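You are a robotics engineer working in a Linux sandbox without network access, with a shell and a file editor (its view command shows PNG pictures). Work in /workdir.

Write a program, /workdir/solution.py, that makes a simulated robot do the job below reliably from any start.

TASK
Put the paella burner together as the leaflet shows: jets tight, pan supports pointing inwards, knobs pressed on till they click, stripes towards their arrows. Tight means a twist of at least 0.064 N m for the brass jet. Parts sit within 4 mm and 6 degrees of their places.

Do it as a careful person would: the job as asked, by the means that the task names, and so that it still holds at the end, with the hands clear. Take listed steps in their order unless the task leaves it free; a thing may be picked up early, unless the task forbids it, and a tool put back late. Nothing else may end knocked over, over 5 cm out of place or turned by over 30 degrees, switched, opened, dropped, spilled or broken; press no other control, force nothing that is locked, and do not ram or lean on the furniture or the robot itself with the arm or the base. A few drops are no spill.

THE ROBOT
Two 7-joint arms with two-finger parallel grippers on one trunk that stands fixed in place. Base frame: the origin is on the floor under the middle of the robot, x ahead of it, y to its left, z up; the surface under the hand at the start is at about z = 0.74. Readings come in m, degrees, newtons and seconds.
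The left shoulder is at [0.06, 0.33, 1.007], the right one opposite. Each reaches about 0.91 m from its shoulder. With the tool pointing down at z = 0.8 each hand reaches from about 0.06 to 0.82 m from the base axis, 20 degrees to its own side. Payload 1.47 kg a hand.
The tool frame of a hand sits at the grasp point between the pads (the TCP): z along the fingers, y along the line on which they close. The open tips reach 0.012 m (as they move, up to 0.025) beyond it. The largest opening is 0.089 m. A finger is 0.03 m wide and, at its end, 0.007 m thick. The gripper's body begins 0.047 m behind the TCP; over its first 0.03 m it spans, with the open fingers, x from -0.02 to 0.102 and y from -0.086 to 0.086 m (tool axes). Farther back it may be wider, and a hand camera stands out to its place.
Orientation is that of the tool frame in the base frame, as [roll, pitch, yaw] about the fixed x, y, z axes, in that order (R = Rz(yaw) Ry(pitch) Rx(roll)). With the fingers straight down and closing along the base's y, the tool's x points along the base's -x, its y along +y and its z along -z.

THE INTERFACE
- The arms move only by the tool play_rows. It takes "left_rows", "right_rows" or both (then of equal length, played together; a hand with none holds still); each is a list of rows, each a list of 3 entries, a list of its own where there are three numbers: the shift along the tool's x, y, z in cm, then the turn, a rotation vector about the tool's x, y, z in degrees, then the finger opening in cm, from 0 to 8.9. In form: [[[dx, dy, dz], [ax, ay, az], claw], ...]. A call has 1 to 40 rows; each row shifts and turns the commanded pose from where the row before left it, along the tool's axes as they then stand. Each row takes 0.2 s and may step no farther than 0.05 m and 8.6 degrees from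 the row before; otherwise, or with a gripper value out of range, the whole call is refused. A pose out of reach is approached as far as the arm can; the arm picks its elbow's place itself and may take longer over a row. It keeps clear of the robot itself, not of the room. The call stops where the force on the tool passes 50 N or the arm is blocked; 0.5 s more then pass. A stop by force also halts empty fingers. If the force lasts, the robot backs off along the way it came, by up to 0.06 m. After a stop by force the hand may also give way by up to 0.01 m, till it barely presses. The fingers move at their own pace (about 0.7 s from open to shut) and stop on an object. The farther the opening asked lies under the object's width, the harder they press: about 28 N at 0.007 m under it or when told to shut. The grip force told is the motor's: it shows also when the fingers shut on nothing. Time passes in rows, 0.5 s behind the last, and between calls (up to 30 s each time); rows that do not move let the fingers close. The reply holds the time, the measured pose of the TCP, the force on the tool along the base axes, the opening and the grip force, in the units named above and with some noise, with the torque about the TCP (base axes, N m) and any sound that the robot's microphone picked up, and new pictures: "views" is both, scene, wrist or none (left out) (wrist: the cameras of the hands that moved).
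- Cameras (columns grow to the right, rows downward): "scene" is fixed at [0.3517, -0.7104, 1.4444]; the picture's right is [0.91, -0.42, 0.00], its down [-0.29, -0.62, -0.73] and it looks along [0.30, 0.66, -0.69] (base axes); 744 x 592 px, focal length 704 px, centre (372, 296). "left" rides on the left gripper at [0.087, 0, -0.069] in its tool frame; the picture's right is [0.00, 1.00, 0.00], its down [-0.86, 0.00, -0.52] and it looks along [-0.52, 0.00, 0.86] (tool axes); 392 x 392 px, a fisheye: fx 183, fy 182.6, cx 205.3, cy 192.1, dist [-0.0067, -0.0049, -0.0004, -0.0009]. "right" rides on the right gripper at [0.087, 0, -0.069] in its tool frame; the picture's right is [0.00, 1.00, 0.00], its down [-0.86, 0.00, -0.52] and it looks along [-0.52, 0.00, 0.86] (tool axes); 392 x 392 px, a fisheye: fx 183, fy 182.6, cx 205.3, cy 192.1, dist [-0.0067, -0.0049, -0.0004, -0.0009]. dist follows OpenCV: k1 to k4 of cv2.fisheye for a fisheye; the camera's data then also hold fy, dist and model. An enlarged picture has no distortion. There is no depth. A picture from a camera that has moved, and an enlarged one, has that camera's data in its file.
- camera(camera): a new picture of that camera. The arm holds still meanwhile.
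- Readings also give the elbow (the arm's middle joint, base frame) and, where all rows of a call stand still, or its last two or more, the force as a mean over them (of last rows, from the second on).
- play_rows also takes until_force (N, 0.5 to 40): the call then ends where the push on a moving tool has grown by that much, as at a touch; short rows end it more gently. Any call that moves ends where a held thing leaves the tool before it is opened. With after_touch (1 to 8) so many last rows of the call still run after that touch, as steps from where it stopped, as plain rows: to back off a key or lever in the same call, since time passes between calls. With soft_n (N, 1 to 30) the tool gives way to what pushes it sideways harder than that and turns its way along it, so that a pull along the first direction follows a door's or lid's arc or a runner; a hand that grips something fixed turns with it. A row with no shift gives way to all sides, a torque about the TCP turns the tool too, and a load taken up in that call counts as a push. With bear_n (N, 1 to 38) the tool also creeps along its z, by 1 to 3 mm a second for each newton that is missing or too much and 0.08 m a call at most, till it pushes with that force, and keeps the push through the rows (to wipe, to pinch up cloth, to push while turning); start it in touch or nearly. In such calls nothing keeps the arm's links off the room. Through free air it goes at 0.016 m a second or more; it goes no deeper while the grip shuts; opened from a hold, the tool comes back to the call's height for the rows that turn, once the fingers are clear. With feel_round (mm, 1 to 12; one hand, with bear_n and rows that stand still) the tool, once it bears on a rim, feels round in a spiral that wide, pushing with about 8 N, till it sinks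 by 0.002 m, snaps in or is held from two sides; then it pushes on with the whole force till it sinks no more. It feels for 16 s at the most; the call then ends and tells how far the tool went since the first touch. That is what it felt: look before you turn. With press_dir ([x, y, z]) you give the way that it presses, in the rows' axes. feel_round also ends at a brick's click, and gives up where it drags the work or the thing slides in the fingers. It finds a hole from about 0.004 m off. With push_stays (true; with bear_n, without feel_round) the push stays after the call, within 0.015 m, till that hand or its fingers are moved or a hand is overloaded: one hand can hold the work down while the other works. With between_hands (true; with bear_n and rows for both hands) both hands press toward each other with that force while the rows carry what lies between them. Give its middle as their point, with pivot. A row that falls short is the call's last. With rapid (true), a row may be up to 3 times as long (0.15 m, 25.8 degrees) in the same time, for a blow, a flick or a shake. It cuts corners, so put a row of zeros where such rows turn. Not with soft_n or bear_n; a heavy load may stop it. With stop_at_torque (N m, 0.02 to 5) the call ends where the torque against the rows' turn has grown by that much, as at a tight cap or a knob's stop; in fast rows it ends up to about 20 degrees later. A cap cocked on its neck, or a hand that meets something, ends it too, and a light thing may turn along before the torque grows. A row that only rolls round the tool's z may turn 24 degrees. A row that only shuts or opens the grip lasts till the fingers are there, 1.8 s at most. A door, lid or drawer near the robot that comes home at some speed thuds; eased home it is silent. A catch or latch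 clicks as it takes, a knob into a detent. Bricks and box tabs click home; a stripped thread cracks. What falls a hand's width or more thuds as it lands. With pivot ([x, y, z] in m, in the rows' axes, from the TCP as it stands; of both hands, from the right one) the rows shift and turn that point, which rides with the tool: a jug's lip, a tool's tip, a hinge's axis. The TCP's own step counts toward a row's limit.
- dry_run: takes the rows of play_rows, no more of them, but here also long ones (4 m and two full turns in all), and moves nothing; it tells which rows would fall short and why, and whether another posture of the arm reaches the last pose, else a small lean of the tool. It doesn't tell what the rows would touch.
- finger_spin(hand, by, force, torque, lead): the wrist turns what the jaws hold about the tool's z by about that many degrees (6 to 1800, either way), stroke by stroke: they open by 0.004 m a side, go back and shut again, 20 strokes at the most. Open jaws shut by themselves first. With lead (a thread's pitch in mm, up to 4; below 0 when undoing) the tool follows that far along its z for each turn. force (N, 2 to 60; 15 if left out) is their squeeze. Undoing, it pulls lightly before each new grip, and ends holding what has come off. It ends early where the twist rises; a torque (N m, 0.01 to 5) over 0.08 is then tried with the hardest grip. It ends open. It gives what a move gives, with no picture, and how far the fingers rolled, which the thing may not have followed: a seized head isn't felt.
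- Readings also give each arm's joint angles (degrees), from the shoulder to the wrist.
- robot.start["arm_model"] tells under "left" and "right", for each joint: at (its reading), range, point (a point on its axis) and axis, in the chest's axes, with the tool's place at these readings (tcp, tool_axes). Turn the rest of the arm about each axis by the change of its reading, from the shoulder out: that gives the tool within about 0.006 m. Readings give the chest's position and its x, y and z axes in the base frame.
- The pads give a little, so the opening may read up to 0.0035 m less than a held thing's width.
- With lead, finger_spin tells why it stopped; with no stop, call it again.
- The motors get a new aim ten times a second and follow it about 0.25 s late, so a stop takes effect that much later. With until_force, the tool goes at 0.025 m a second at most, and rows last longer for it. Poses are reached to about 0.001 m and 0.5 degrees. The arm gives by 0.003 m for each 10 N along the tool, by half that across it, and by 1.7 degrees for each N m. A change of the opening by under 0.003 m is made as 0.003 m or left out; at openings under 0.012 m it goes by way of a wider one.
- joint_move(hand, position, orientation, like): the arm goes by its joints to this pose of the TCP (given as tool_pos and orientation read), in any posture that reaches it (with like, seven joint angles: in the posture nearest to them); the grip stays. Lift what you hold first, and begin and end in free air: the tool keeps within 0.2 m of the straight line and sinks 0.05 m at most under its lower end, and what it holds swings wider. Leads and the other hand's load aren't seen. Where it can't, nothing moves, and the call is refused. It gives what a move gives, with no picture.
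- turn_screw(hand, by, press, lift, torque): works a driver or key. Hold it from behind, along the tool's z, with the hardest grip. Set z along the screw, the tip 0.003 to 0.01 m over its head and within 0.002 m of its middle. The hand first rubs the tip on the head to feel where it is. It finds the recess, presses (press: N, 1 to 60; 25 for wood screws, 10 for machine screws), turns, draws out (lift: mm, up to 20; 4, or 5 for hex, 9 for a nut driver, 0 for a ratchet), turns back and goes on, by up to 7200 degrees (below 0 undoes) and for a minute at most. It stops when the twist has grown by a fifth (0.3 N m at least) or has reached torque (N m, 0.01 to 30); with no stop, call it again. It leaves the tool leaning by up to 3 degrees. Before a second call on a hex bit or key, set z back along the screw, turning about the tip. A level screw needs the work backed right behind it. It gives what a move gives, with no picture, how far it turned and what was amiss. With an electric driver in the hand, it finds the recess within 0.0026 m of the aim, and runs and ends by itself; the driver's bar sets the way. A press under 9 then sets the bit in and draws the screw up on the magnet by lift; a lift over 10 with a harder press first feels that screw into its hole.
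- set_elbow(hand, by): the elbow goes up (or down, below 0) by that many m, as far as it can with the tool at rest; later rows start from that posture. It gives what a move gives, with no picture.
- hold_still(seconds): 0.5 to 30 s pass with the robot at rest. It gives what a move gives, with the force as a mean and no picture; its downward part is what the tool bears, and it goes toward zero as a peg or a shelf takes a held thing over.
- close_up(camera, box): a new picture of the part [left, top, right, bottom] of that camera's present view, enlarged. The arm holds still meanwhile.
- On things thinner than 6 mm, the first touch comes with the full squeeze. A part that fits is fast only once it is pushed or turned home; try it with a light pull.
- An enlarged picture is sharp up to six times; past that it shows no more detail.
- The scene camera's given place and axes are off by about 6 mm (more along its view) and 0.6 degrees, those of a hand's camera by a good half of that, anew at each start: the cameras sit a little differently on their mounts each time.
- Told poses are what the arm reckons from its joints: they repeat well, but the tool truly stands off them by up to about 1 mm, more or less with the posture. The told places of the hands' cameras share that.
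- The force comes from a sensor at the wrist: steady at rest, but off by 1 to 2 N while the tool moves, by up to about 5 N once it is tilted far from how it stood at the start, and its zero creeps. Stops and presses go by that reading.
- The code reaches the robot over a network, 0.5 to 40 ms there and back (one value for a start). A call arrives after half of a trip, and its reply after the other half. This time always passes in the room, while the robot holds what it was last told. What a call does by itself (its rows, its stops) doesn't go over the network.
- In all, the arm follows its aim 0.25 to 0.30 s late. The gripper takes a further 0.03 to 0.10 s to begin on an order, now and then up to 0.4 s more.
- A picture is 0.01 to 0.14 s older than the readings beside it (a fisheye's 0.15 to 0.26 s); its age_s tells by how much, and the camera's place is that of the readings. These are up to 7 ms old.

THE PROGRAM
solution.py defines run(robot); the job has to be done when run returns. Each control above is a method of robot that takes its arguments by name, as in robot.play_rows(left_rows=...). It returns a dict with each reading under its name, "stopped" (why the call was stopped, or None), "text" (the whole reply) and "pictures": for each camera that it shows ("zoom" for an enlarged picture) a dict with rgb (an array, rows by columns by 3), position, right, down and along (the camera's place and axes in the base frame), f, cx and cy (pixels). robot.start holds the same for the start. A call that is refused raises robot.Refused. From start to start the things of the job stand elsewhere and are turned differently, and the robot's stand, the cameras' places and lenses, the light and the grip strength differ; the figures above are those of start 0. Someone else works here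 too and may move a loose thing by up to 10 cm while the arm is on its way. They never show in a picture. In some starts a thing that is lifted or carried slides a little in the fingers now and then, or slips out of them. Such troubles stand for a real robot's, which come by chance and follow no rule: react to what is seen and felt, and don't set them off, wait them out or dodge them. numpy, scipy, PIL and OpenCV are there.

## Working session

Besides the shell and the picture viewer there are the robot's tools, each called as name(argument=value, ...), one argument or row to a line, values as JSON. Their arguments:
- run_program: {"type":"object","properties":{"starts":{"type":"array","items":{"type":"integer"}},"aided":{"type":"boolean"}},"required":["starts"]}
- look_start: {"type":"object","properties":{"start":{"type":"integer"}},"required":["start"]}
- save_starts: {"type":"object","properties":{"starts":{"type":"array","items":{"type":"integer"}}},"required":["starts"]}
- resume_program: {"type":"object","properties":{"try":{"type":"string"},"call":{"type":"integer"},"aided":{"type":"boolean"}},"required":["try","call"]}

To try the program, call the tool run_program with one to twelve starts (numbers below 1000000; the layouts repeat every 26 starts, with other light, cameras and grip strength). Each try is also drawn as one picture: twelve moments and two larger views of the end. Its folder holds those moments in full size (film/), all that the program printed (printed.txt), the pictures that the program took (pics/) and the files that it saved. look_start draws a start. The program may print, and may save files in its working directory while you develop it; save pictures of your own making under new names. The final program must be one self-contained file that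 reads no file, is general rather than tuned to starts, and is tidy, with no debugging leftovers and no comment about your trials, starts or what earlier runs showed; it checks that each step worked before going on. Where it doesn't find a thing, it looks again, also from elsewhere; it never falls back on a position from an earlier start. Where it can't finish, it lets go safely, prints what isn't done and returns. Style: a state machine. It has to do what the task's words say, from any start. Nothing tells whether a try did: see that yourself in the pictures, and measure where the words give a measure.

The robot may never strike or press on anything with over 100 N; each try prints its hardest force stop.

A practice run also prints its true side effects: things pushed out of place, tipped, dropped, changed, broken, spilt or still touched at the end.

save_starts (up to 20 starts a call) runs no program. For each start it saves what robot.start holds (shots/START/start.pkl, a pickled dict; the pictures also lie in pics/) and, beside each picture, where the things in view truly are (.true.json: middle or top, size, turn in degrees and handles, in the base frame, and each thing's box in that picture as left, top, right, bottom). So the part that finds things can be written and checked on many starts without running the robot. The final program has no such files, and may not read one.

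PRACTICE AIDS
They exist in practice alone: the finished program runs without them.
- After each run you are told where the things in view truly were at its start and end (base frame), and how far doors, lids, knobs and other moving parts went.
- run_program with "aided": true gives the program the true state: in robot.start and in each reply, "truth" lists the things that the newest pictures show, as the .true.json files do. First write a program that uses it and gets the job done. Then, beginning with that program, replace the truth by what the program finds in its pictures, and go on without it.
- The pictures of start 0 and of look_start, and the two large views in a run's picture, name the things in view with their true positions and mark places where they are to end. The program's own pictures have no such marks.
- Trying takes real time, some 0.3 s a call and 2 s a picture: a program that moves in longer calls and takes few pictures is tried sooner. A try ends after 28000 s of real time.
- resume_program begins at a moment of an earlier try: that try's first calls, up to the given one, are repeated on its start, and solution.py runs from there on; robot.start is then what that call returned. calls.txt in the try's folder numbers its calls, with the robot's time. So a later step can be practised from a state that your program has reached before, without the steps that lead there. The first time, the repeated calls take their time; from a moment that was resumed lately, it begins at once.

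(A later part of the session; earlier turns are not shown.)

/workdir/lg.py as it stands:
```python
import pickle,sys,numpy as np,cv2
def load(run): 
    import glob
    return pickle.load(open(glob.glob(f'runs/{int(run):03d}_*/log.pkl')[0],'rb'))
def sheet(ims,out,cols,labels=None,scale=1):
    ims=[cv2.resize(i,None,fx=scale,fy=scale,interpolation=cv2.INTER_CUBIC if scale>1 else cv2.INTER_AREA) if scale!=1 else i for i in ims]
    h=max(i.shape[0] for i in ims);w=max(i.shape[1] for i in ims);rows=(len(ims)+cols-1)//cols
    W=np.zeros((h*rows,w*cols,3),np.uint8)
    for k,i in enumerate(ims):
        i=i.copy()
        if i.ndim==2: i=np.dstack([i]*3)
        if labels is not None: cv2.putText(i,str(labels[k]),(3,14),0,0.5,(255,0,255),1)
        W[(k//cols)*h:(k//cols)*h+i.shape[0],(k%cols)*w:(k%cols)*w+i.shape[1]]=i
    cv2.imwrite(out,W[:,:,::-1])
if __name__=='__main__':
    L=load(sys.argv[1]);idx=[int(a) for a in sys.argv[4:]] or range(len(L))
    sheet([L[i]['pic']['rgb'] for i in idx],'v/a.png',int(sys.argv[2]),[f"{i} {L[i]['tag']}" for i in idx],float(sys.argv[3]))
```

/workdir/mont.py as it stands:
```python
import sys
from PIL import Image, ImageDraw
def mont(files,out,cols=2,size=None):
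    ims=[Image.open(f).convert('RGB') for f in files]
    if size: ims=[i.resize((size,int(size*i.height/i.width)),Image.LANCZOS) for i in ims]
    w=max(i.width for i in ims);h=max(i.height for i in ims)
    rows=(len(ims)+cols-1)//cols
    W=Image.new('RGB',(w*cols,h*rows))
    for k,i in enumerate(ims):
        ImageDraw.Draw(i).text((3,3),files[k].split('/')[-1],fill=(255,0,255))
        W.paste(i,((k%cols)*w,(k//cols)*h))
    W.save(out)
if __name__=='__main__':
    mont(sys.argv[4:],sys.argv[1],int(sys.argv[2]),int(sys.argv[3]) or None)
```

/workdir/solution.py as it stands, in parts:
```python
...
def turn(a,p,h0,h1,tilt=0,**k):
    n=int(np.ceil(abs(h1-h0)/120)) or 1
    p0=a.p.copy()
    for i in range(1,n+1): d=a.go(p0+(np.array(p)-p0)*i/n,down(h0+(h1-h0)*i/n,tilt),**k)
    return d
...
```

View /workdir/v/b.png

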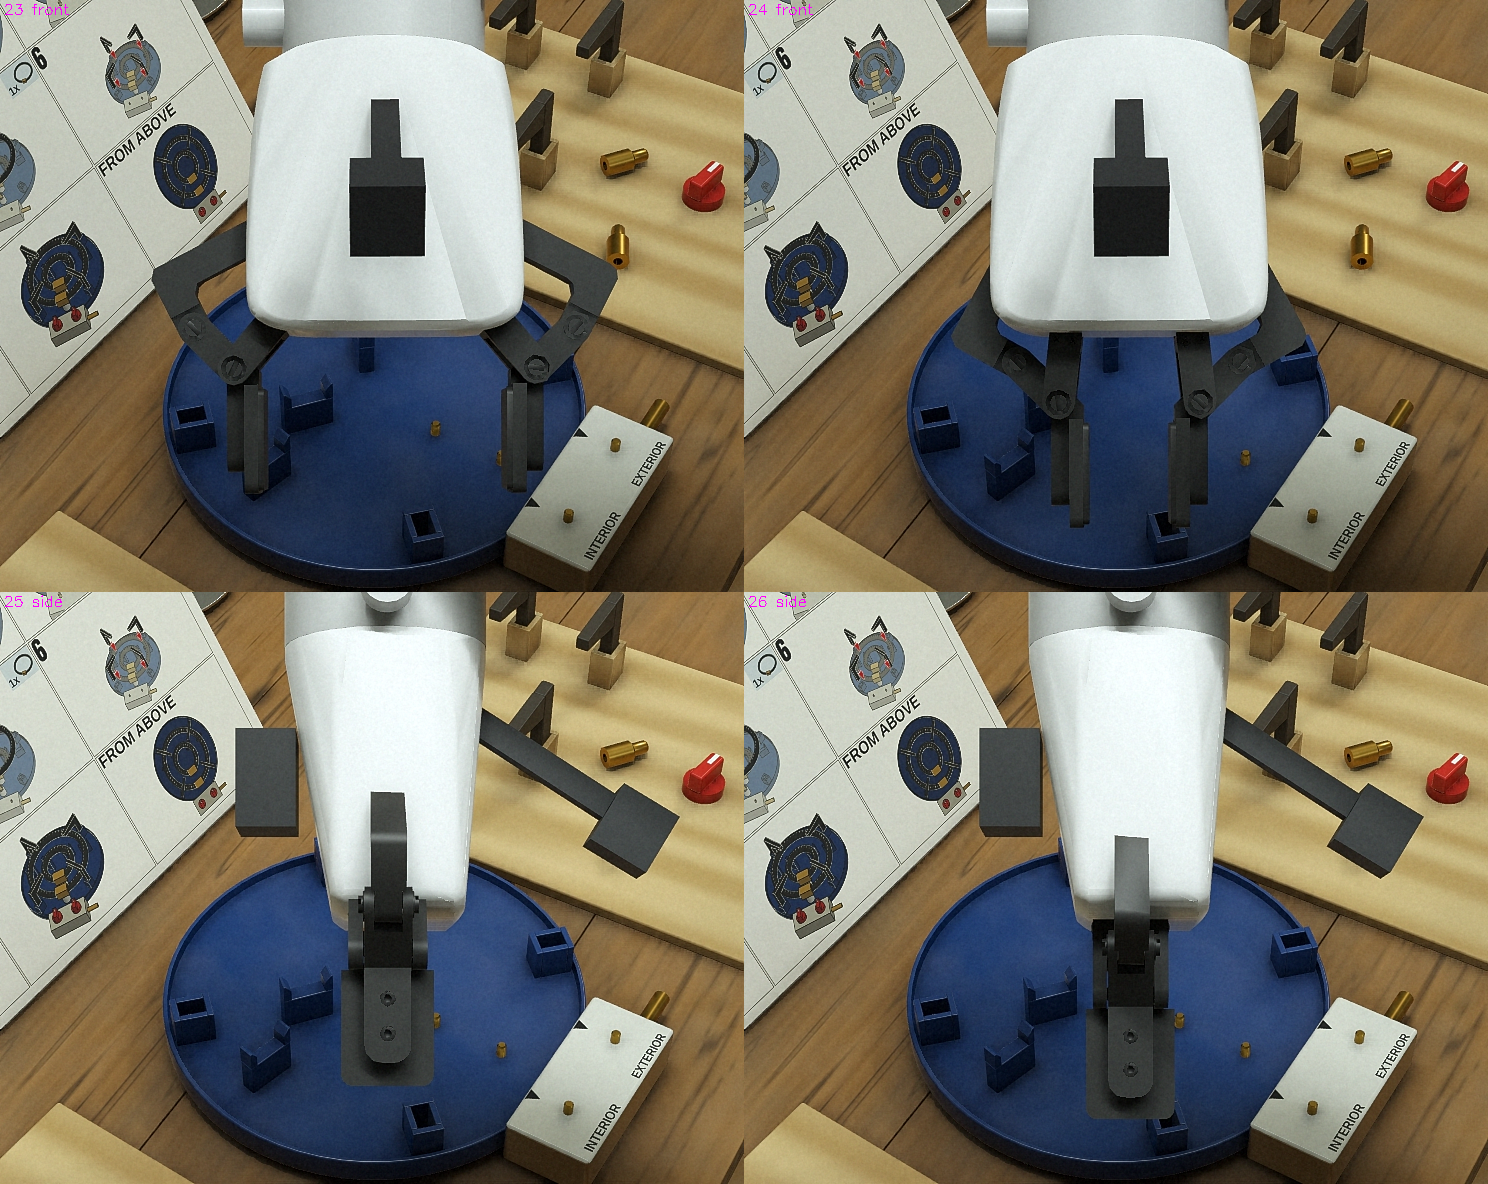

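View /workdir/v/c.png

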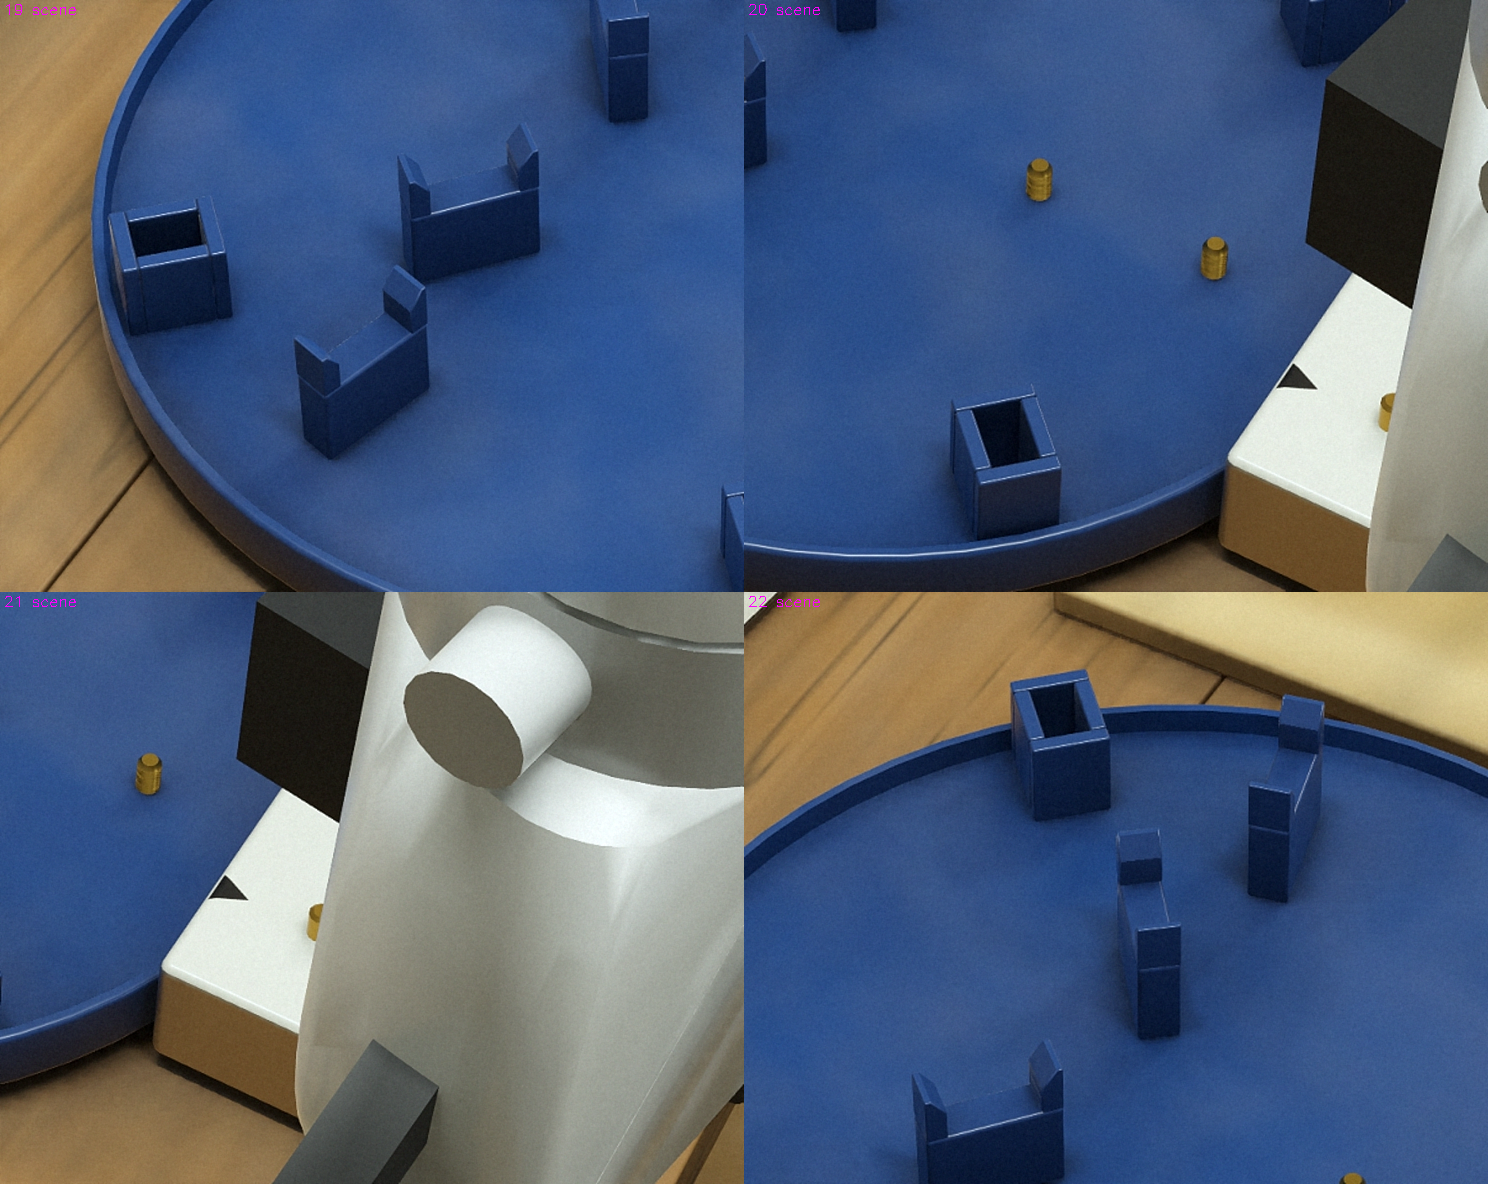

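View /workdir/v/a.png

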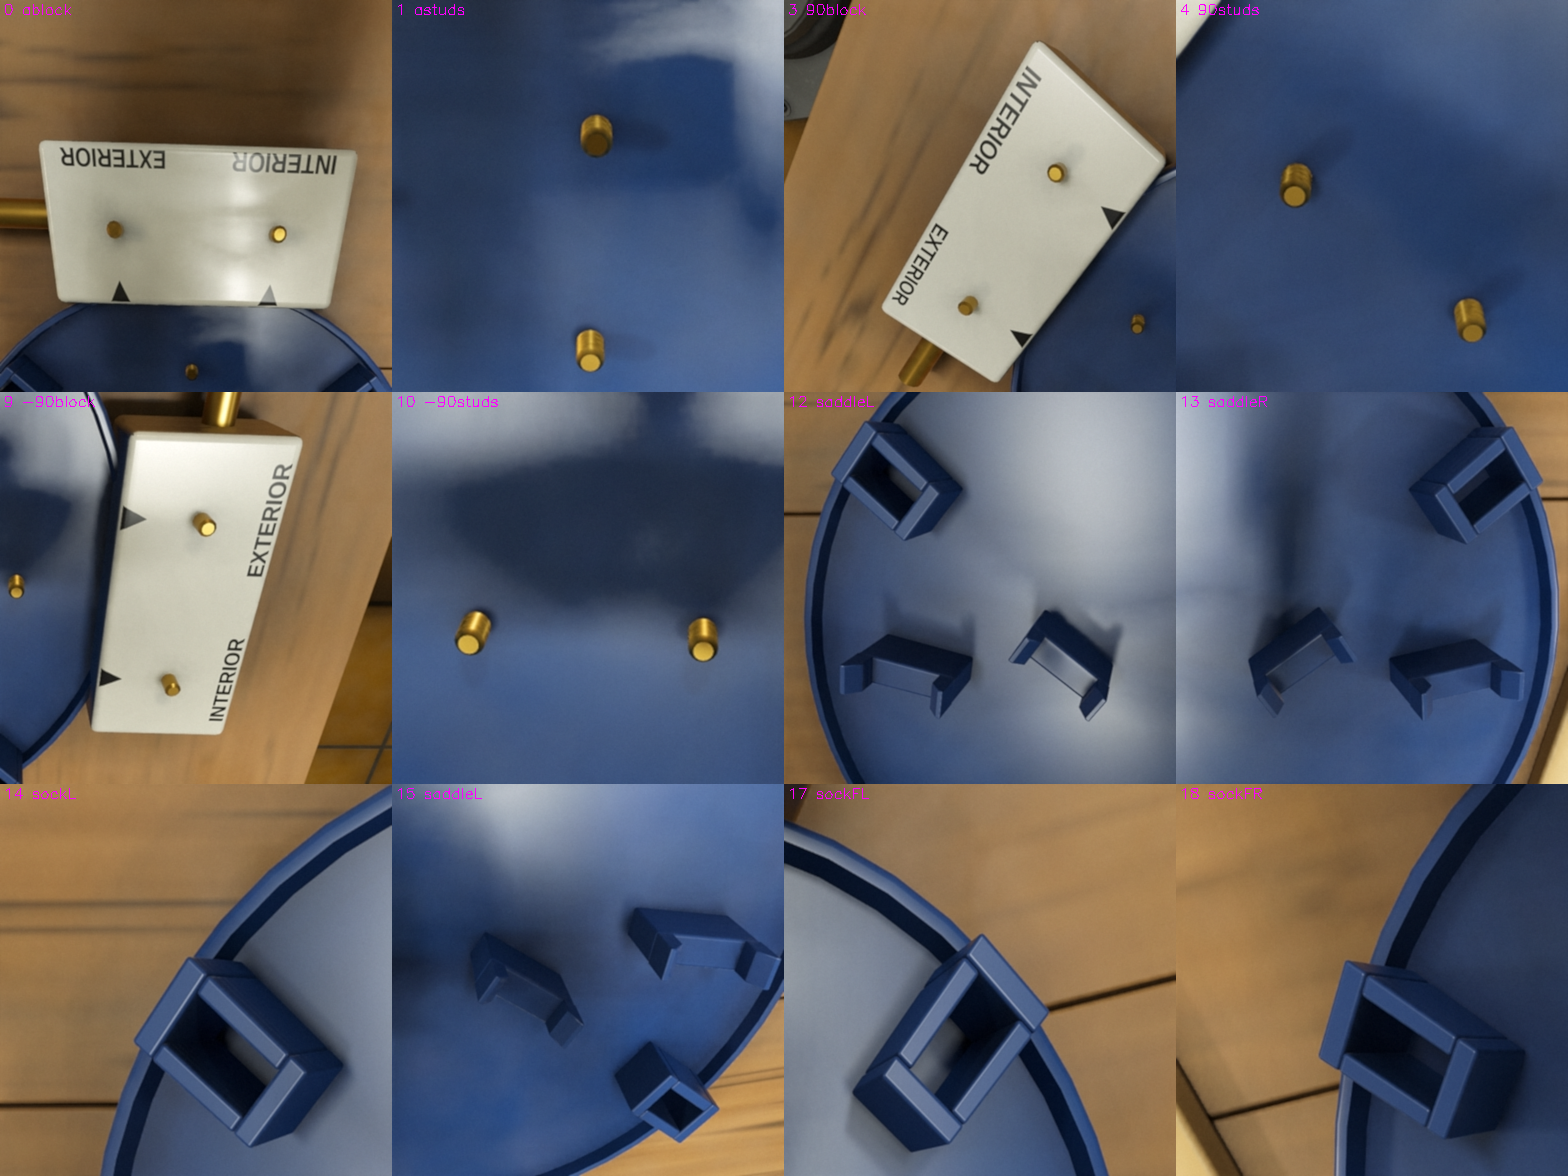

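```bash
cd /workdir; cat > truth.py <<'EOF'
import json,numpy as np
def things(s):
    th={}
    for c in ('scene','left','right'):
        for t in json.load(open(f'/workdir/shots/{s%26}/pics/000_{c}.true.json'))['things']:
            th[(t['name'],tuple(t['centre']))]=t
    return list(th.values())
EOF
python3 -c "
from truth import *
import pickle
SL=np.array([.06,.33]);SR=np.array([.06,-.33])
sizes={}
for s in range(26):
    T=things(s)
    for t in T: sizes.setdefault(t['name'],set()).add(tuple(t['size']))
    st=[t for t in T if t['name']=='burner stand'][0]
    a=np.radians(st['yaw']+90);ex=np.array([np.cos(a),np.sin(a)]);ey=np.array([-ex[1],ex[0]])
    C=np.array(st['centre'][:2])+0.023*ex
    f=lambda p:'%3d/%3d'%(1000*np.linalg.norm(p-SL),1000*np.linalg.norm(p-SR))
    d=lambda n,S:' '.join('%3d'%(1000*np.linalg.norm(np.array(t['centre'][:2])-S)) for t in T if t['name']==n)
    print('%2d'%s,'stud',f(C-.05*ex),'spin',f(C-.155*ex+.032*ey),'sock',' '.join(f(C+.085*(i*ex+j*ey)) for i,j in((1,1),(1,-1),(-1,1),(-1,-1))),'sup',d('pan support',SR),'x%.3f'%max(t['centre'][0] for t in T if t['name']=='pan support'),'jet',d('brass jet',SR),'knob',d('gas knob',SR),'ring',d('large burner ring',SL),d('small burner ring',SL))
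print(sizes)
for s in (0,1,2,3):
    d=pickle.load(open(f'shots/{s}/start.pkl','rb'));m=d['arm_model']['left'];P=np.array(m['point']);print(np.linalg.norm(P[3]-P[0]),np.linalg.norm(P[4]-P[3]),np.linalg.norm(P[6]-P[5]),np.linalg.norm(m['tcp']-P[6]),d['chest position'],m['range'])
"
```

```text
 0 stud 675/642 spin 569/571 sock 759/802 835/734 603/659 695/574 sup 653 584 651 581 x0.712 jet 527 492 knob 410 481 ring 616 659
 1 stud 699/689 spin 592/617 sock 791/848 859/779 631/704 715/620 sup 733 663 734 664 x0.792 jet 464 788 knob 554 629 ring 676 668
 2 stud 637/749 spin 527/693 sock 750/908 792/815 582/780 636/670 sup 760 693 735 666 x0.790 jet 625 621 knob 503 565 ring 687 688
 3 stud 565/693 spin 456/639 sock 670/851 723/758 505/725 573/613 sup 664 598 633 564 x0.691 jet 394 394 knob 523 474 ring 559 618
 4 stud 660/643 spin 553/577 sock 751/803 819/726 591/665 676/571 sup 681 612 670 599 x0.740 jet 533 565 knob 472 548 ring 616 630
 5 stud 577/611 spin 472/552 sock 664/770 737/686 506/639 599/535 sup 663 595 648 578 x0.715 jet 585 421 knob 470 375 ring 554 554
 6 stud 555/692 spin 446/640 sock 661/850 713/755 495/726 562/612 sup 712 645 686 616 x0.740 jet 733 740 knob 455 592 ring 647 648
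 7 stud 707/685 spin 600/610 sock 794/844 866/780 637/698 725/619 sup 732 662 732 662 x0.790 jet 699 571 knob 533 522 ring 682 684
 8 stud 538/632 spin 430/584 sock 639/789 697/691 475/670 551/550 sup 665 595 666 595 x0.725 jet 555 631 knob 497 422 ring 561 559
 9 stud 657/768 spin 547/703 sock 762/928 814/848 597/790 662/695 sup 760 693 735 666 x0.790 jet 578 704 knob 625 726 ring 681 704
10 stud 634/749 spin 524/690 sock 744/908 790/820 577/778 636/672 sup 758 692 728 659 x0.791 jet 560 618 knob 656 598 ring 686 701
11 stud 718/697 spin 609/626 sock 812/857 876/786 651/714 730/628 sup 738 668 734 664 x0.796 jet 618 509 knob 475 462 ring 658 659
12 stud 620/698 spin 512/636 sock 719/857 779/774 556/723 631/623 sup 685 616 671 601 x0.731 jet 427 588 knob 478 541 ring 626 609
13 stud 578/668 spin 470/612 sock 678/827 737/737 514/699 589/589 sup 670 603 651 582 x0.710 jet 483 621 knob 538 445 ring 572 573
14 stud 604/731 spin 494/679 sock 718/889 759/793 550/765 603/651 sup 767 699 754 684 x0.812 jet 634 583 knob 545 518 ring 765 708
15 stud 650/674 spin 542/611 sock 749/833 809/751 586/699 661/599 sup 654 584 648 578 x0.708 jet 469 691 knob 493 534 ring 606 612
16 stud 653/768 spin 543/706 sock 762/927 809/842 596/793 655/692 sup 760 693 735 666 x0.790 jet 556 511 knob 555 598 ring 691 691
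17 stud 654/733 spin 546/665 sock 752/892 813/817 589/752 665/661 sup 744 678 717 648 x0.798 jet 579 767 knob 501 494 ring 679 679
18 stud 663/735 spin 553/671 sock 766/895 820/814 601/759 669/661 sup 747 679 731 661 x0.790 jet 614 679 knob 548 527 ring 637 699
19 stud 573/701 spin 463/650 sock 682/859 730/762 515/736 577/620 sup 666 600 640 571 x0.695 jet 480 523 knob 455 517 ring 591 600
20 stud 674/743 spin 564/679 sock 779/903 831/821 614/767 678/669 sup 732 663 718 648 x0.777 jet 487 512 knob 583 517 ring 665 651
21 stud 613/688 spin 504/632 sock 717/847 771/758 552/718 621/610 sup 727 657 738 669 x0.798 jet 701 769 knob 478 560 ring 676 683
22 stud 653/629 spin 547/563 sock 742/789 813/713 584/651 671/557 sup 682 613 682 612 x0.740 jet 577 654 knob 528 425 ring 571 591
23 stud 612/688 spin 504/628 sock 712/847 771/762 548/715 622/612 sup 681 612 671 602 x0.731 jet 504 716 knob 555 459 ring 598 599
24 stud 577/661 spin 468/612 sock 683/819 734/721 517/698 583/579 sup 662 595 643 573 x0.703 jet 561 522 knob 387 527 ring 587 587
25 stud 596/575 spin 491/516 sock 679/734 756/652 523/603 619/499 sup 624 555 620 551 x0.683 jet 497 513 knob 449 495 ring 574 558
{'burner stand': {(0.27, 0.316, 0.057)}, 'air collar': {(0.024, 0.024, 0.024)}, 'large burner ring': {(0.208, 0.208, 0.025)}, 'small burner ring': {(0.116, 0.116, 0.025)}, 'pan support': {(0.064, 0.01, 0.076)}, 'brass jet': {(0.016, 0.016, 0.034)}, 'gas knob': {(0.03, 0.03, 0.024)}, 'ring board': {(0.27, 0.32, 0.01)}, 'support board': {(0.27, 0.32, 0.04)}}
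0.2976871680136717 0.3511722511816672 0.12324451306244834 0.14980003337783343 [0.0, -0.0002, 1.0071] [[-175.0, 175.0], [-116.0, 118.0], [-175.0, 175.0], [-3.0, 181.0], [-175.0, 175.0], [-95.0, 178.0], [-175.0, 175.0]]
0.2976598562117505 0.3510992025055027 0.1232113631123364 0.14980003337783337 [-0.0, 0.0001, 1.007] [[-175.0, 175.0], [-116.0, 118.0], [-175.0, 175.0], [-3.0, 181.0], [-175.0, 175.0], [-95.0, 178.0], [-175.0, 175.0]]
0.2976877054901663 0.3510614476128075 0.12328410278701796 0.14980013351128899 [-0.0, -0.0001, 1.0071] [[-175.0, 175.0], [-116.0, 118.0], [-175.0, 175.0], [-3.0, 181.0], [-175.0, 175.0], [-95.0, 178.0], [-175.0, 175.0]]
0.2976691787874586 0.3511791707946244 0.12324264683947679 0.14980016688909265 [-0.0001, -0.0, 1.0071] [[-175.0, 175.0], [-116.0, 118.0], [-175.0, 175.0], [-3.0, 181.0], [-175.0, 175.0], [-95.0, 178.0], [-175.0, 175.0]]
```

```bash
cd /workdir
cat > src/a_geometry.py <<'EOF'
import cv2
import numpy as np
from scipy import ndimage
from scipy.spatial.transform import Rotation

# ----------------------------------------------------------------------------------------------
# Geometry. Lengths are in millimetres, angles in degrees, poses are 4 x 4 matrices.
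# ----------------------------------------------------------------------------------------------

EX, EY, EZ = np.eye(3)


def unit(v):
    v = np.asarray(v, float)
    return v / np.maximum(np.linalg.norm(v, axis=-1, keepdims=True), 1e-12)


def wrap(angle):
    return (angle + 180.0) % 360.0 - 180.0


def heading(v):
    return float(np.degrees(np.arctan2(v[1], v[0])))


def toward(angle):
    return np.array([np.cos(np.radians(angle)), np.sin(np.radians(angle)), 0.0])


def angle_between(a, b):
    return float(np.degrees(np.arccos(np.clip(unit(a) @ unit(b), -1.0, 1.0))))


def rotation(vector):
    return cv2.Rodrigues(np.radians(np.asarray(vector, float)))[0]


def rotation_vector(matrix):
    return Rotation.from_matrix(matrix).as_rotvec(degrees=True)


def pose(position=(0, 0, 0), turn=None):
    result = np.eye(4)
    result[:3, 3] = position
    if turn is not None:
        result[:3, :3] = turn
    return result


def shift(x=0.0, y=0.0, z=0.0):
    return pose((x, y, z))


def spin(axis, angle):
    return pose(turn=rotation(axis * angle))


def inverse(frame):
    return pose(-frame[:3, :3].T @ frame[:3, 3], frame[:3, :3].T)


def apply(frame, points):
    return np.asarray(points, float) @ frame[:3, :3].T + frame[:3, 3]


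def swing(a, b):
    """The shortest rotation that takes direction a to direction b."""
    return rotation(unit(np.cross(a, b)) * angle_between(a, b))


def pointing_down(position, head, lean=0.0):
    """A tool pose with the camera towards `head`; a positive lean raises the camera's side."""
    return pose(position) @ spin(EZ, head) @ spin(EY, -lean) @ spin(EX, 180.0)


def split_turn(turn):
    """A tool orientation as a horizontal lean vector and the heading before that lean."""
    lean = swing(-EZ, turn[:, 2])
    return rotation_vector(lean), heading(lean.T @ turn[:, 0])


def join_turn(lean, head):
    return rotation(lean) @ pointing_down((0, 0, 0), head)[:3, :3]
EOF
cat > src/dev2.py <<'EOF'
import pickle
np.set_printoptions(precision=2,suppress=True,linewidth=170)
class Arm:
    def __init__(s,robot,side):
        s.robot=robot;s.side=side;s.claw=89.;s.sign=1 if side=='left' else -1
        s.shoulder=np.array([60,330*s.sign,1007.]);s.read(robot.start)
    def read(s,d):
        if s.side+'_tool_pos' in d:
            s.tool=pose(1000*np.array(d[s.side+'_tool_pos']),Rotation.from_euler('xyz',d[s.side+'_orientation'],degrees=True).as_matrix())
            s.q=np.array(d[s.side+'_joint angles']);s.width=1000*d[s.side+'_width'];s.force=np.array(d[s.side+'_ft_force']);s.torque=np.array(d[s.side+'_torque']);s.reply=d
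        return d
    def wrist(s,T):
        t=T[:3,2];hub=T[:3,3]-247*t;fore=unit(hub-s.shoulder)
        for _ in range(4):
            out=unit(fore-(fore@t)*t);w=hub-76*out-s.shoulder;d=np.linalg.norm(w);u=w/d;up=unit(EZ-u[2]*u)
            b=np.arccos(np.clip((351.1**2+d*d-297.7**2)/(2*351.1*d),-1,1))+np.radians(12.7)
            fore=u*np.cos(b)-up*np.sin(b)
        return d,np.degrees(np.arctan2(np.cross(out,T[:3,0])@-t,out@T[:3,0]))
    def path(s,A,B,step=45.,ang=8.,unwind=True):
        la,ha=split_turn(A[:3,:3]);lb,hb=split_turn(B[:3,:3]);dh=wrap(hb-ha)
        if unwind:
            want=s.wrist(B)[1]-s.sign*s.q[6]+wrap(heading(B[:3,3]-s.shoulder)-heading(A[:3,3]-s.shoulder))
            dh+=360*round((want-dh)/360)
        n=int(np.ceil(max(np.linalg.norm(B[:3,3]-A[:3,3])/step,np.hypot(np.linalg.norm(lb-la),dh)/ang*1.04,1)))
        u=np.arange(1,n+1)/n
        if n>2: u=np.r_[u[:-1],1-.4/n,1-.1/n,1]
        return [pose(A[:3,3]+k*(B[:3,3]-A[:3,3]),join_turn(la+k*(lb-la),ha+k*dh)) for k in u]
    def rows(s,poses):
        out=[];A=s.tool
        for B in poses:
            D=inverse(A)@B;out.append([(D[:3,3]/10).tolist(),rotation_vector(D[:3,:3]).tolist(),s.claw/10]);A=B
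        return out
    def play(s,rows,**k): return s.read(s.robot.play_rows(**{s.side+'_rows':rows},**k))
    def go(s,T,step=45.,ang=8.,claw=None,still=1,say=True,**k):
        if claw is not None:s.claw=claw
        rows=s.rows(s.path(s.tool,T,step,ang)+[T]*still)
        for i in range(0,len(rows),40):
            d=s.play(rows[i:i+40],**k)
            if d['stopped']:break
        if say:s.say('go',T)
        return d
    def fine(s,T):
        for _ in range(3):
            e=inverse(T)@s.tool
            if np.linalg.norm(e[:3,3])<.25 and np.linalg.norm(rotation_vector(e[:3,:3]))<.2:break
            s.go(T,say=False,still=2)
        s.say('fine',T)
    def say(s,tag,T=None):
        d=s.reply
        e='' if T is None else f"err {s.tool[:3,3]-T[:3,3]} {np.linalg.norm(rotation_vector(T[:3,:3].T@s.tool[:3,:3])):.1f}"
        print(f"{d['time']:.1f} {s.side[0]} {tag} p{s.tool[:3,3]} {e} q{np.round(s.q).astype(int)} w{s.width:.1f} g{d[s.side+'_gripper_force']} f{s.force} t{s.torque}",d['stopped'] or '',extra(d))
    def grip(s,c,**k):
        s.claw=c;d=s.play([[[0,0,0],[0,0,0],c/10]],**k);s.say(f'grip{c}');return d
    def still(s,n=2,**k): return s.play([[[0,0,0],[0,0,0],s.claw/10]]*n,**k)
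    def travel(s,T,z=900,**k):
        if s.tool[2,3]<z-1: s.go(shift(z=z-s.tool[2,3])@s.tool,say=False,still=0)
        s.go(shift(z=max(0,z-T[2,3]))@T,say=T[2,3]>=z,**k)
        if T[2,3]<z: s.go(T)
def extra(d): return ' | '.join(l for l in d['text'].split('\n') if not l.startswith(('time','left_','right_','chest','left joints','right joints')))
LOG=[]
def proj(c,P):
    P=np.atleast_2d(P)/1000-c['position'];x=P@c['right'];y=P@c['down'];z=P@c['along']
    if c.get('model')=='fisheye':
        r=np.hypot(x,y);t=np.arctan2(r,z);k=c['dist'];td=t*(1+k[0]*t**2+k[1]*t**4+k[2]*t**6+k[3]*t**8)
        return np.c_[c['cx']+c['f']*td*x/r,c['cy']+c['fy']*td*y/r]
    return np.c_[c['cx']+c['f']*x/z,c['cy']+c['f']*y/z]
def zoom(a,P,r,tag='',cam=None):
    robot=a.robot;c=dict(robot.start['pictures'].get(cam or a.side) or dict(f=183,fy=182.6,cx=200,cy=195,dist=[0]*4,model='fisheye'))
    if cam is None:
        R=a.tool[:3,:3];c.update(position=apply(a.tool,[87,0,-69])/1000,right=R@[0,1,0],down=R@[-0.856,0,-0.517],along=R@[-0.517,0,0.856])
    P=np.array(P,float);u=proj(c,np.vstack([P+r*s*c[k] for k in ('right','down') for s in(-1,1)]))
    h,w=(392,392) if cam is None else (592,744)
    b=[max(0,u[:,0].min()),max(0,u[:,1].min()),min(w,u[:,0].max()),min(h,u[:,1].max())]
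    d=robot.close_up(camera=cam or a.side,box=[float(round(x)) for x in b])
    z=d['pictures']['zoom'];LOG.append(dict(tag=tag,hand=a.side,tool=a.tool.copy(),w=a.width,q=a.q,pic=z,cam=cam,truth=d.get('truth')))
    return z
def savelog(): pickle.dump(LOG,open('log.pkl','wb'))
def truth(robot,name,near=None,d=None):
    d=d or robot.camera(camera='scene');T=[t for t in d['truth'] if t['name']==name]
    if near is not None: T.sort(key=lambda t:np.linalg.norm(np.array(t['centre'])*1000-near))
    return T
def ctr(t): return 1000*np.array(t['centre'])
def look_from(P,head,dist,elev=60,lean=0):
    """tool pose whose camera sees P at this distance and elevation"""
    T=pointing_down((0,0,0),head,lean);c=P+dist*(toward(head)*np.cos(np.radians(elev))+EZ*np.sin(np.radians(elev)))
    return pose(c-apply(T,[87,0,-69]))@T
EOF
cat > /tmp/e.py <<'EOF'
def run(robot):
    R=Arm(robot,'right');L=Arm(robot,'left');tr=robot.start['truth']
    g=lambda n:[t for t in tr if t['name']==n]
    st=g('burner stand')[0];S=pose(np.r_[ctr(st)[:2],740])@spin(EZ,st['yaw']+90)@shift(x=23)
    try:
        L.travel(pointing_down([450,450,950],0))
        for h,z,xy in ((0,900,(-90,0)),(120,900,(-90,0)),(-120,900,(-90,0)),(60,850,(-110,0)),(-60,850,(-110,0)),(0,900,(-20,0)),(-90,900,(30,0)),(90,900,(30,0))):
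            R.go(pointing_down(apply(S,[*xy,z-740]),h+20),still=2)
            if xy[0]<-50:
                zoom(R,apply(S,[-155,0,35]),65,'block');zoom(R,apply(S,[-72,0,10]),40,'studs')
            else:
                zoom(R,apply(S,[60,60,30]),65,'farL');zoom(R,apply(S,[60,-60,30]),65,'farR')
            zoom(R,apply(S,[0,0,10]),150,'all')
        for n,r,dist in (('brass jet',25,150),('gas knob',25,160),('pan support',50,190)):
            P=ctr(min(g(n),key=lambda t:t['centre'][0]))
            for h in (120,0,-120) if n!='pan support' else (100,10,-80,150):
                R.travel(look_from(P,h,dist+10,70),z=870);R.still();zoom(R,P,r,n)
        R.travel(pointing_down([400,-400,950],0))
        for n,r,dist in (('air collar',25,160),('small burner ring',70,180),('large burner ring',115,220)):
            P=ctr(min(g(n),key=lambda t:t['centre'][0]))
            for h in (120,0,-120):
                L.travel(look_from(P,h,dist,75),z=840);L.still();zoom(L,P,r,n)
                if 'ring' in n: zoom(L,P+toward(g(n)[0]['yaw']-90)*(49 if 'small' in n else 95),30,n)
    finally: savelog()
EOF
cat src/a_geometry.py src/dev2.py /tmp/e.py > solution.py
```

```text
(no output)
```

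run_program(
  starts=[25],
  aided=true,
)

```text
start 25: the program ran to its end; ended at 178 s after 109 calls; force stops 0; side effects: none; picture: runs/007_start25/film.png
truly, at the start (base frame, m): burner stand middle [0.571, -0.02, 0.768], turned -93.0 degrees; air collar middle [0.424, 0.263, 0.762], turned -162.0 degrees; large burner ring middle [0.634, 0.32, 0.759], turned -39.0 degrees; air collar middle [0.446, 0.307, 0.762], turned -8.0 degrees; small burner ring middle [0.618, 0.305, 0.759], turned -92.0 degrees; pan support middle [0.683, -0.283, 0.788], turned -93.0 degrees; pan support middle [0.613, -0.279, 0.788], turned -93.0 degrees; pan support middle [0.676, -0.403, 0.788], turned -93.0 degrees; pan support middle [0.607, -0.399, 0.788], turned -93.0 degrees; brass jet middle [0.555, -0.276, 0.758], turned -150.0 degrees; gas knob middle [0.504, -0.26, 0.762], turned -66.0 degrees; brass jet middle [0.573, -0.331, 0.758], turned 151.0 degrees; gas knob middle [0.552, -0.387, 0.762], turned -56.0 degrees; ring board middle [0.575, 0.306, 0.745], turned -92.0 degrees; support board middle [0.565, -0.331, 0.76], turned -93.0 degrees
truly, at the end (base frame, m): burner stand middle [0.571, -0.02, 0.768], turned -93.0 degrees; air collar middle [0.424, 0.263, 0.762], turned -162.0 degrees; large burner ring middle [0.634, 0.32, 0.759], turned -39.0 degrees; air collar middle [0.446, 0.307, 0.762], turned -8.0 degrees; small burner ring middle [0.618, 0.305, 0.759], turned -92.0 degrees; pan support middle [0.683, -0.283, 0.788], turned -93.0 degrees; pan support middle [0.613, -0.279, 0.788], turned -93.0 degrees; pan support middle [0.676, -0.403, 0.788], turned -93.0 degrees; pan support middle [0.607, -0.399, 0.788],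 turned -93.0 degrees; brass jet middle [0.555, -0.276, 0.758], turned -150.0 degrees; gas knob middle [0.504, -0.26, 0.762], turned -66.0 degrees; brass jet middle [0.573, -0.331, 0.758], turned 151.0 degrees; gas knob middle [0.552, -0.387, 0.762], turned -56.0 degrees; ring board middle [0.575, 0.306, 0.745], turned -92.0 degrees; support board middle [0.565, -0.331, 0.76], turned -93.0 degrees; trivet base middle [1.025, 0.317, 0.751], turned -90.0 degrees
.2  0.4  0. ] t[-0.06 -0.04  0.  ]  
76.5 r go p[ 518.5 -284.5  852.2] err [ 0.07  0.49 -0.55] 0.3 q[  12    8   -7  128    2   44 -116] w88.9 g0.1 f[-0.1  0.   0.2] t[ 0.   -0.01  0.  ]  
83.6 r go p[ 475.6 -259.6  853. ] err [0.46 0.4  0.25] 0.2 q[ 16   1  -6 136   0  43  10] w88.9 g0.1 f[ 0.  -0.2  0.1] t[ 0.04 -0.01  0.  ]  
90.7 r go p[ 518.7 -235.3  852.4] err [ 0.27 -0.29 -0.35] 0.4 q[ 26   9 -14 126   3  45 130] w88.9 g0.0 f[-0.3 -0.1 -0.2] t[ 0.01 -0.04  0.  ]  
99.5 r go p[ 610.9 -416.1  907.8] err [0.67 1.21 0.86] 0.1 q[  -9   20    0  101    0   59 -109] w88.9 g0.0 f[ 0.   0.1 -0.1] t[-0.01  0.    0.  ]  
104.1 r go p[ 588.6 -402.6  907.1] err [-0.09 -0.37  0.16] 0.4 q[  1  16 -10 108   3  57 -20] w88.9 g0.0 f[ 0.1  0.  -0.3] t[0.   0.01 0.  ]  
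108.7 r go p[ 603.5 -380.5  907.5] err [-0.27  0.19  0.56] 0.1 q[ 14  19 -22 104   8  58  69] w88.9 g0.2 f[ 0.   0.1 -0.1] t[-0.01 -0.01  0.  ]  
116.9 r go p[ 623. -409.  907.] err [-0.1  -0.7   0.06] 0.2 q[ -16   22   10   98   -4   60 -155] w88.9 g0.1 f[-0.1 -0.1 -0.3] t[ 0.01 -0.01  0.  ]  
123.0 r go p[ 399.6 -399.3  948.7] err [-0.4  0.7 -1.3] 0.2 q[-19 -23   7 143   3  60 -14] w88.9 g0.2 f[ 0.1 -0.1 -0.3] t[0.02 0.01 0.  ]  
127.4 l go p[445.8 223.3 847.2] err [-0.99 -0.22 -0.35] 0.4 q[ -4  -2  20 141   1  41 134] w88.9 g0.1 f[-0.1  0.3  0.3] t[-0.06 -0.02 -0.01]  
132.8 l go p[378.2 263.  847.4] err [-0.21  0.   -0.15] 0.6 q[  6 -17   6 156   3  40  10] w88.9 g0.0 f[-0.1  0.2  0.3] t[-0.04 -0.02  0.  ]  
138.2 l go p[447.2 301.8 847.2] err [ 0.41 -0.68 -0.35] 0.2 q[  14   -4  -10  144   -1   41 -115] w88.9 g0.0 f[0.  0.2 0.2] t[-0.05 -0.01 -0.01]  
146.8 l go p[637.9 269.4 863. ] err [-0.31 -0.6  -0.87] 0.5 q[ 28  30 -26  98  16  56 115] w88.9 g0.2 f[0.  0.1 0.2] t[-0.02  0.01  0.  ]  
152.2 l go p[577.7 304.8 864. ] err [ 0.11 -0.2   0.13] 0.5 q[ 12  16 -10 115   3  49   1] w88.9 g0.0 f[-0.1 -0.1  0.4] t[ 0.   -0.02 -0.01]  
157.6 l go p[638.5 340.3 864. ] err [0.29 0.3  0.13] 0.4 q[  -6   27    6   98   -3   55 -120] w88.9 g0.2 f[ 0.  -0.2  0.2] t[0.01 0.   0.  ]  
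166.2 l go p[649.  293.5 902.3] err [-0.03 -0.47 -0.2 ] 0.3 q[ 30  30 -33  92  18  64 112] w88.9 g0.0 f[-0.1  0.1  0.5] t[-0.03 -0.01  0.  ]  
171.6 l go p[603.8 320.2 903.1] err [-0.14  0.2   0.6 ] 0.4 q[ 15  18 -15 105   5  57  -2] w88.9 g0.0 f[ 0.2 -0.1  0.3] t[ 0.01  0.04 -0.01]  
177.0 l go p[648.9 345.4 902.1] err [-0.13 -0.63 -0.4 ] 0.3 q[  -2   26    0   93    0   61 -122] w88.9 g0.1 f[-0.1  0.1  0.2] t[-0.03  0.   -0.01]
```

```bash
cd /workdir; python3 lg.py 7 6 0.8 $(seq 24 48)
```

```text
(no output)
```

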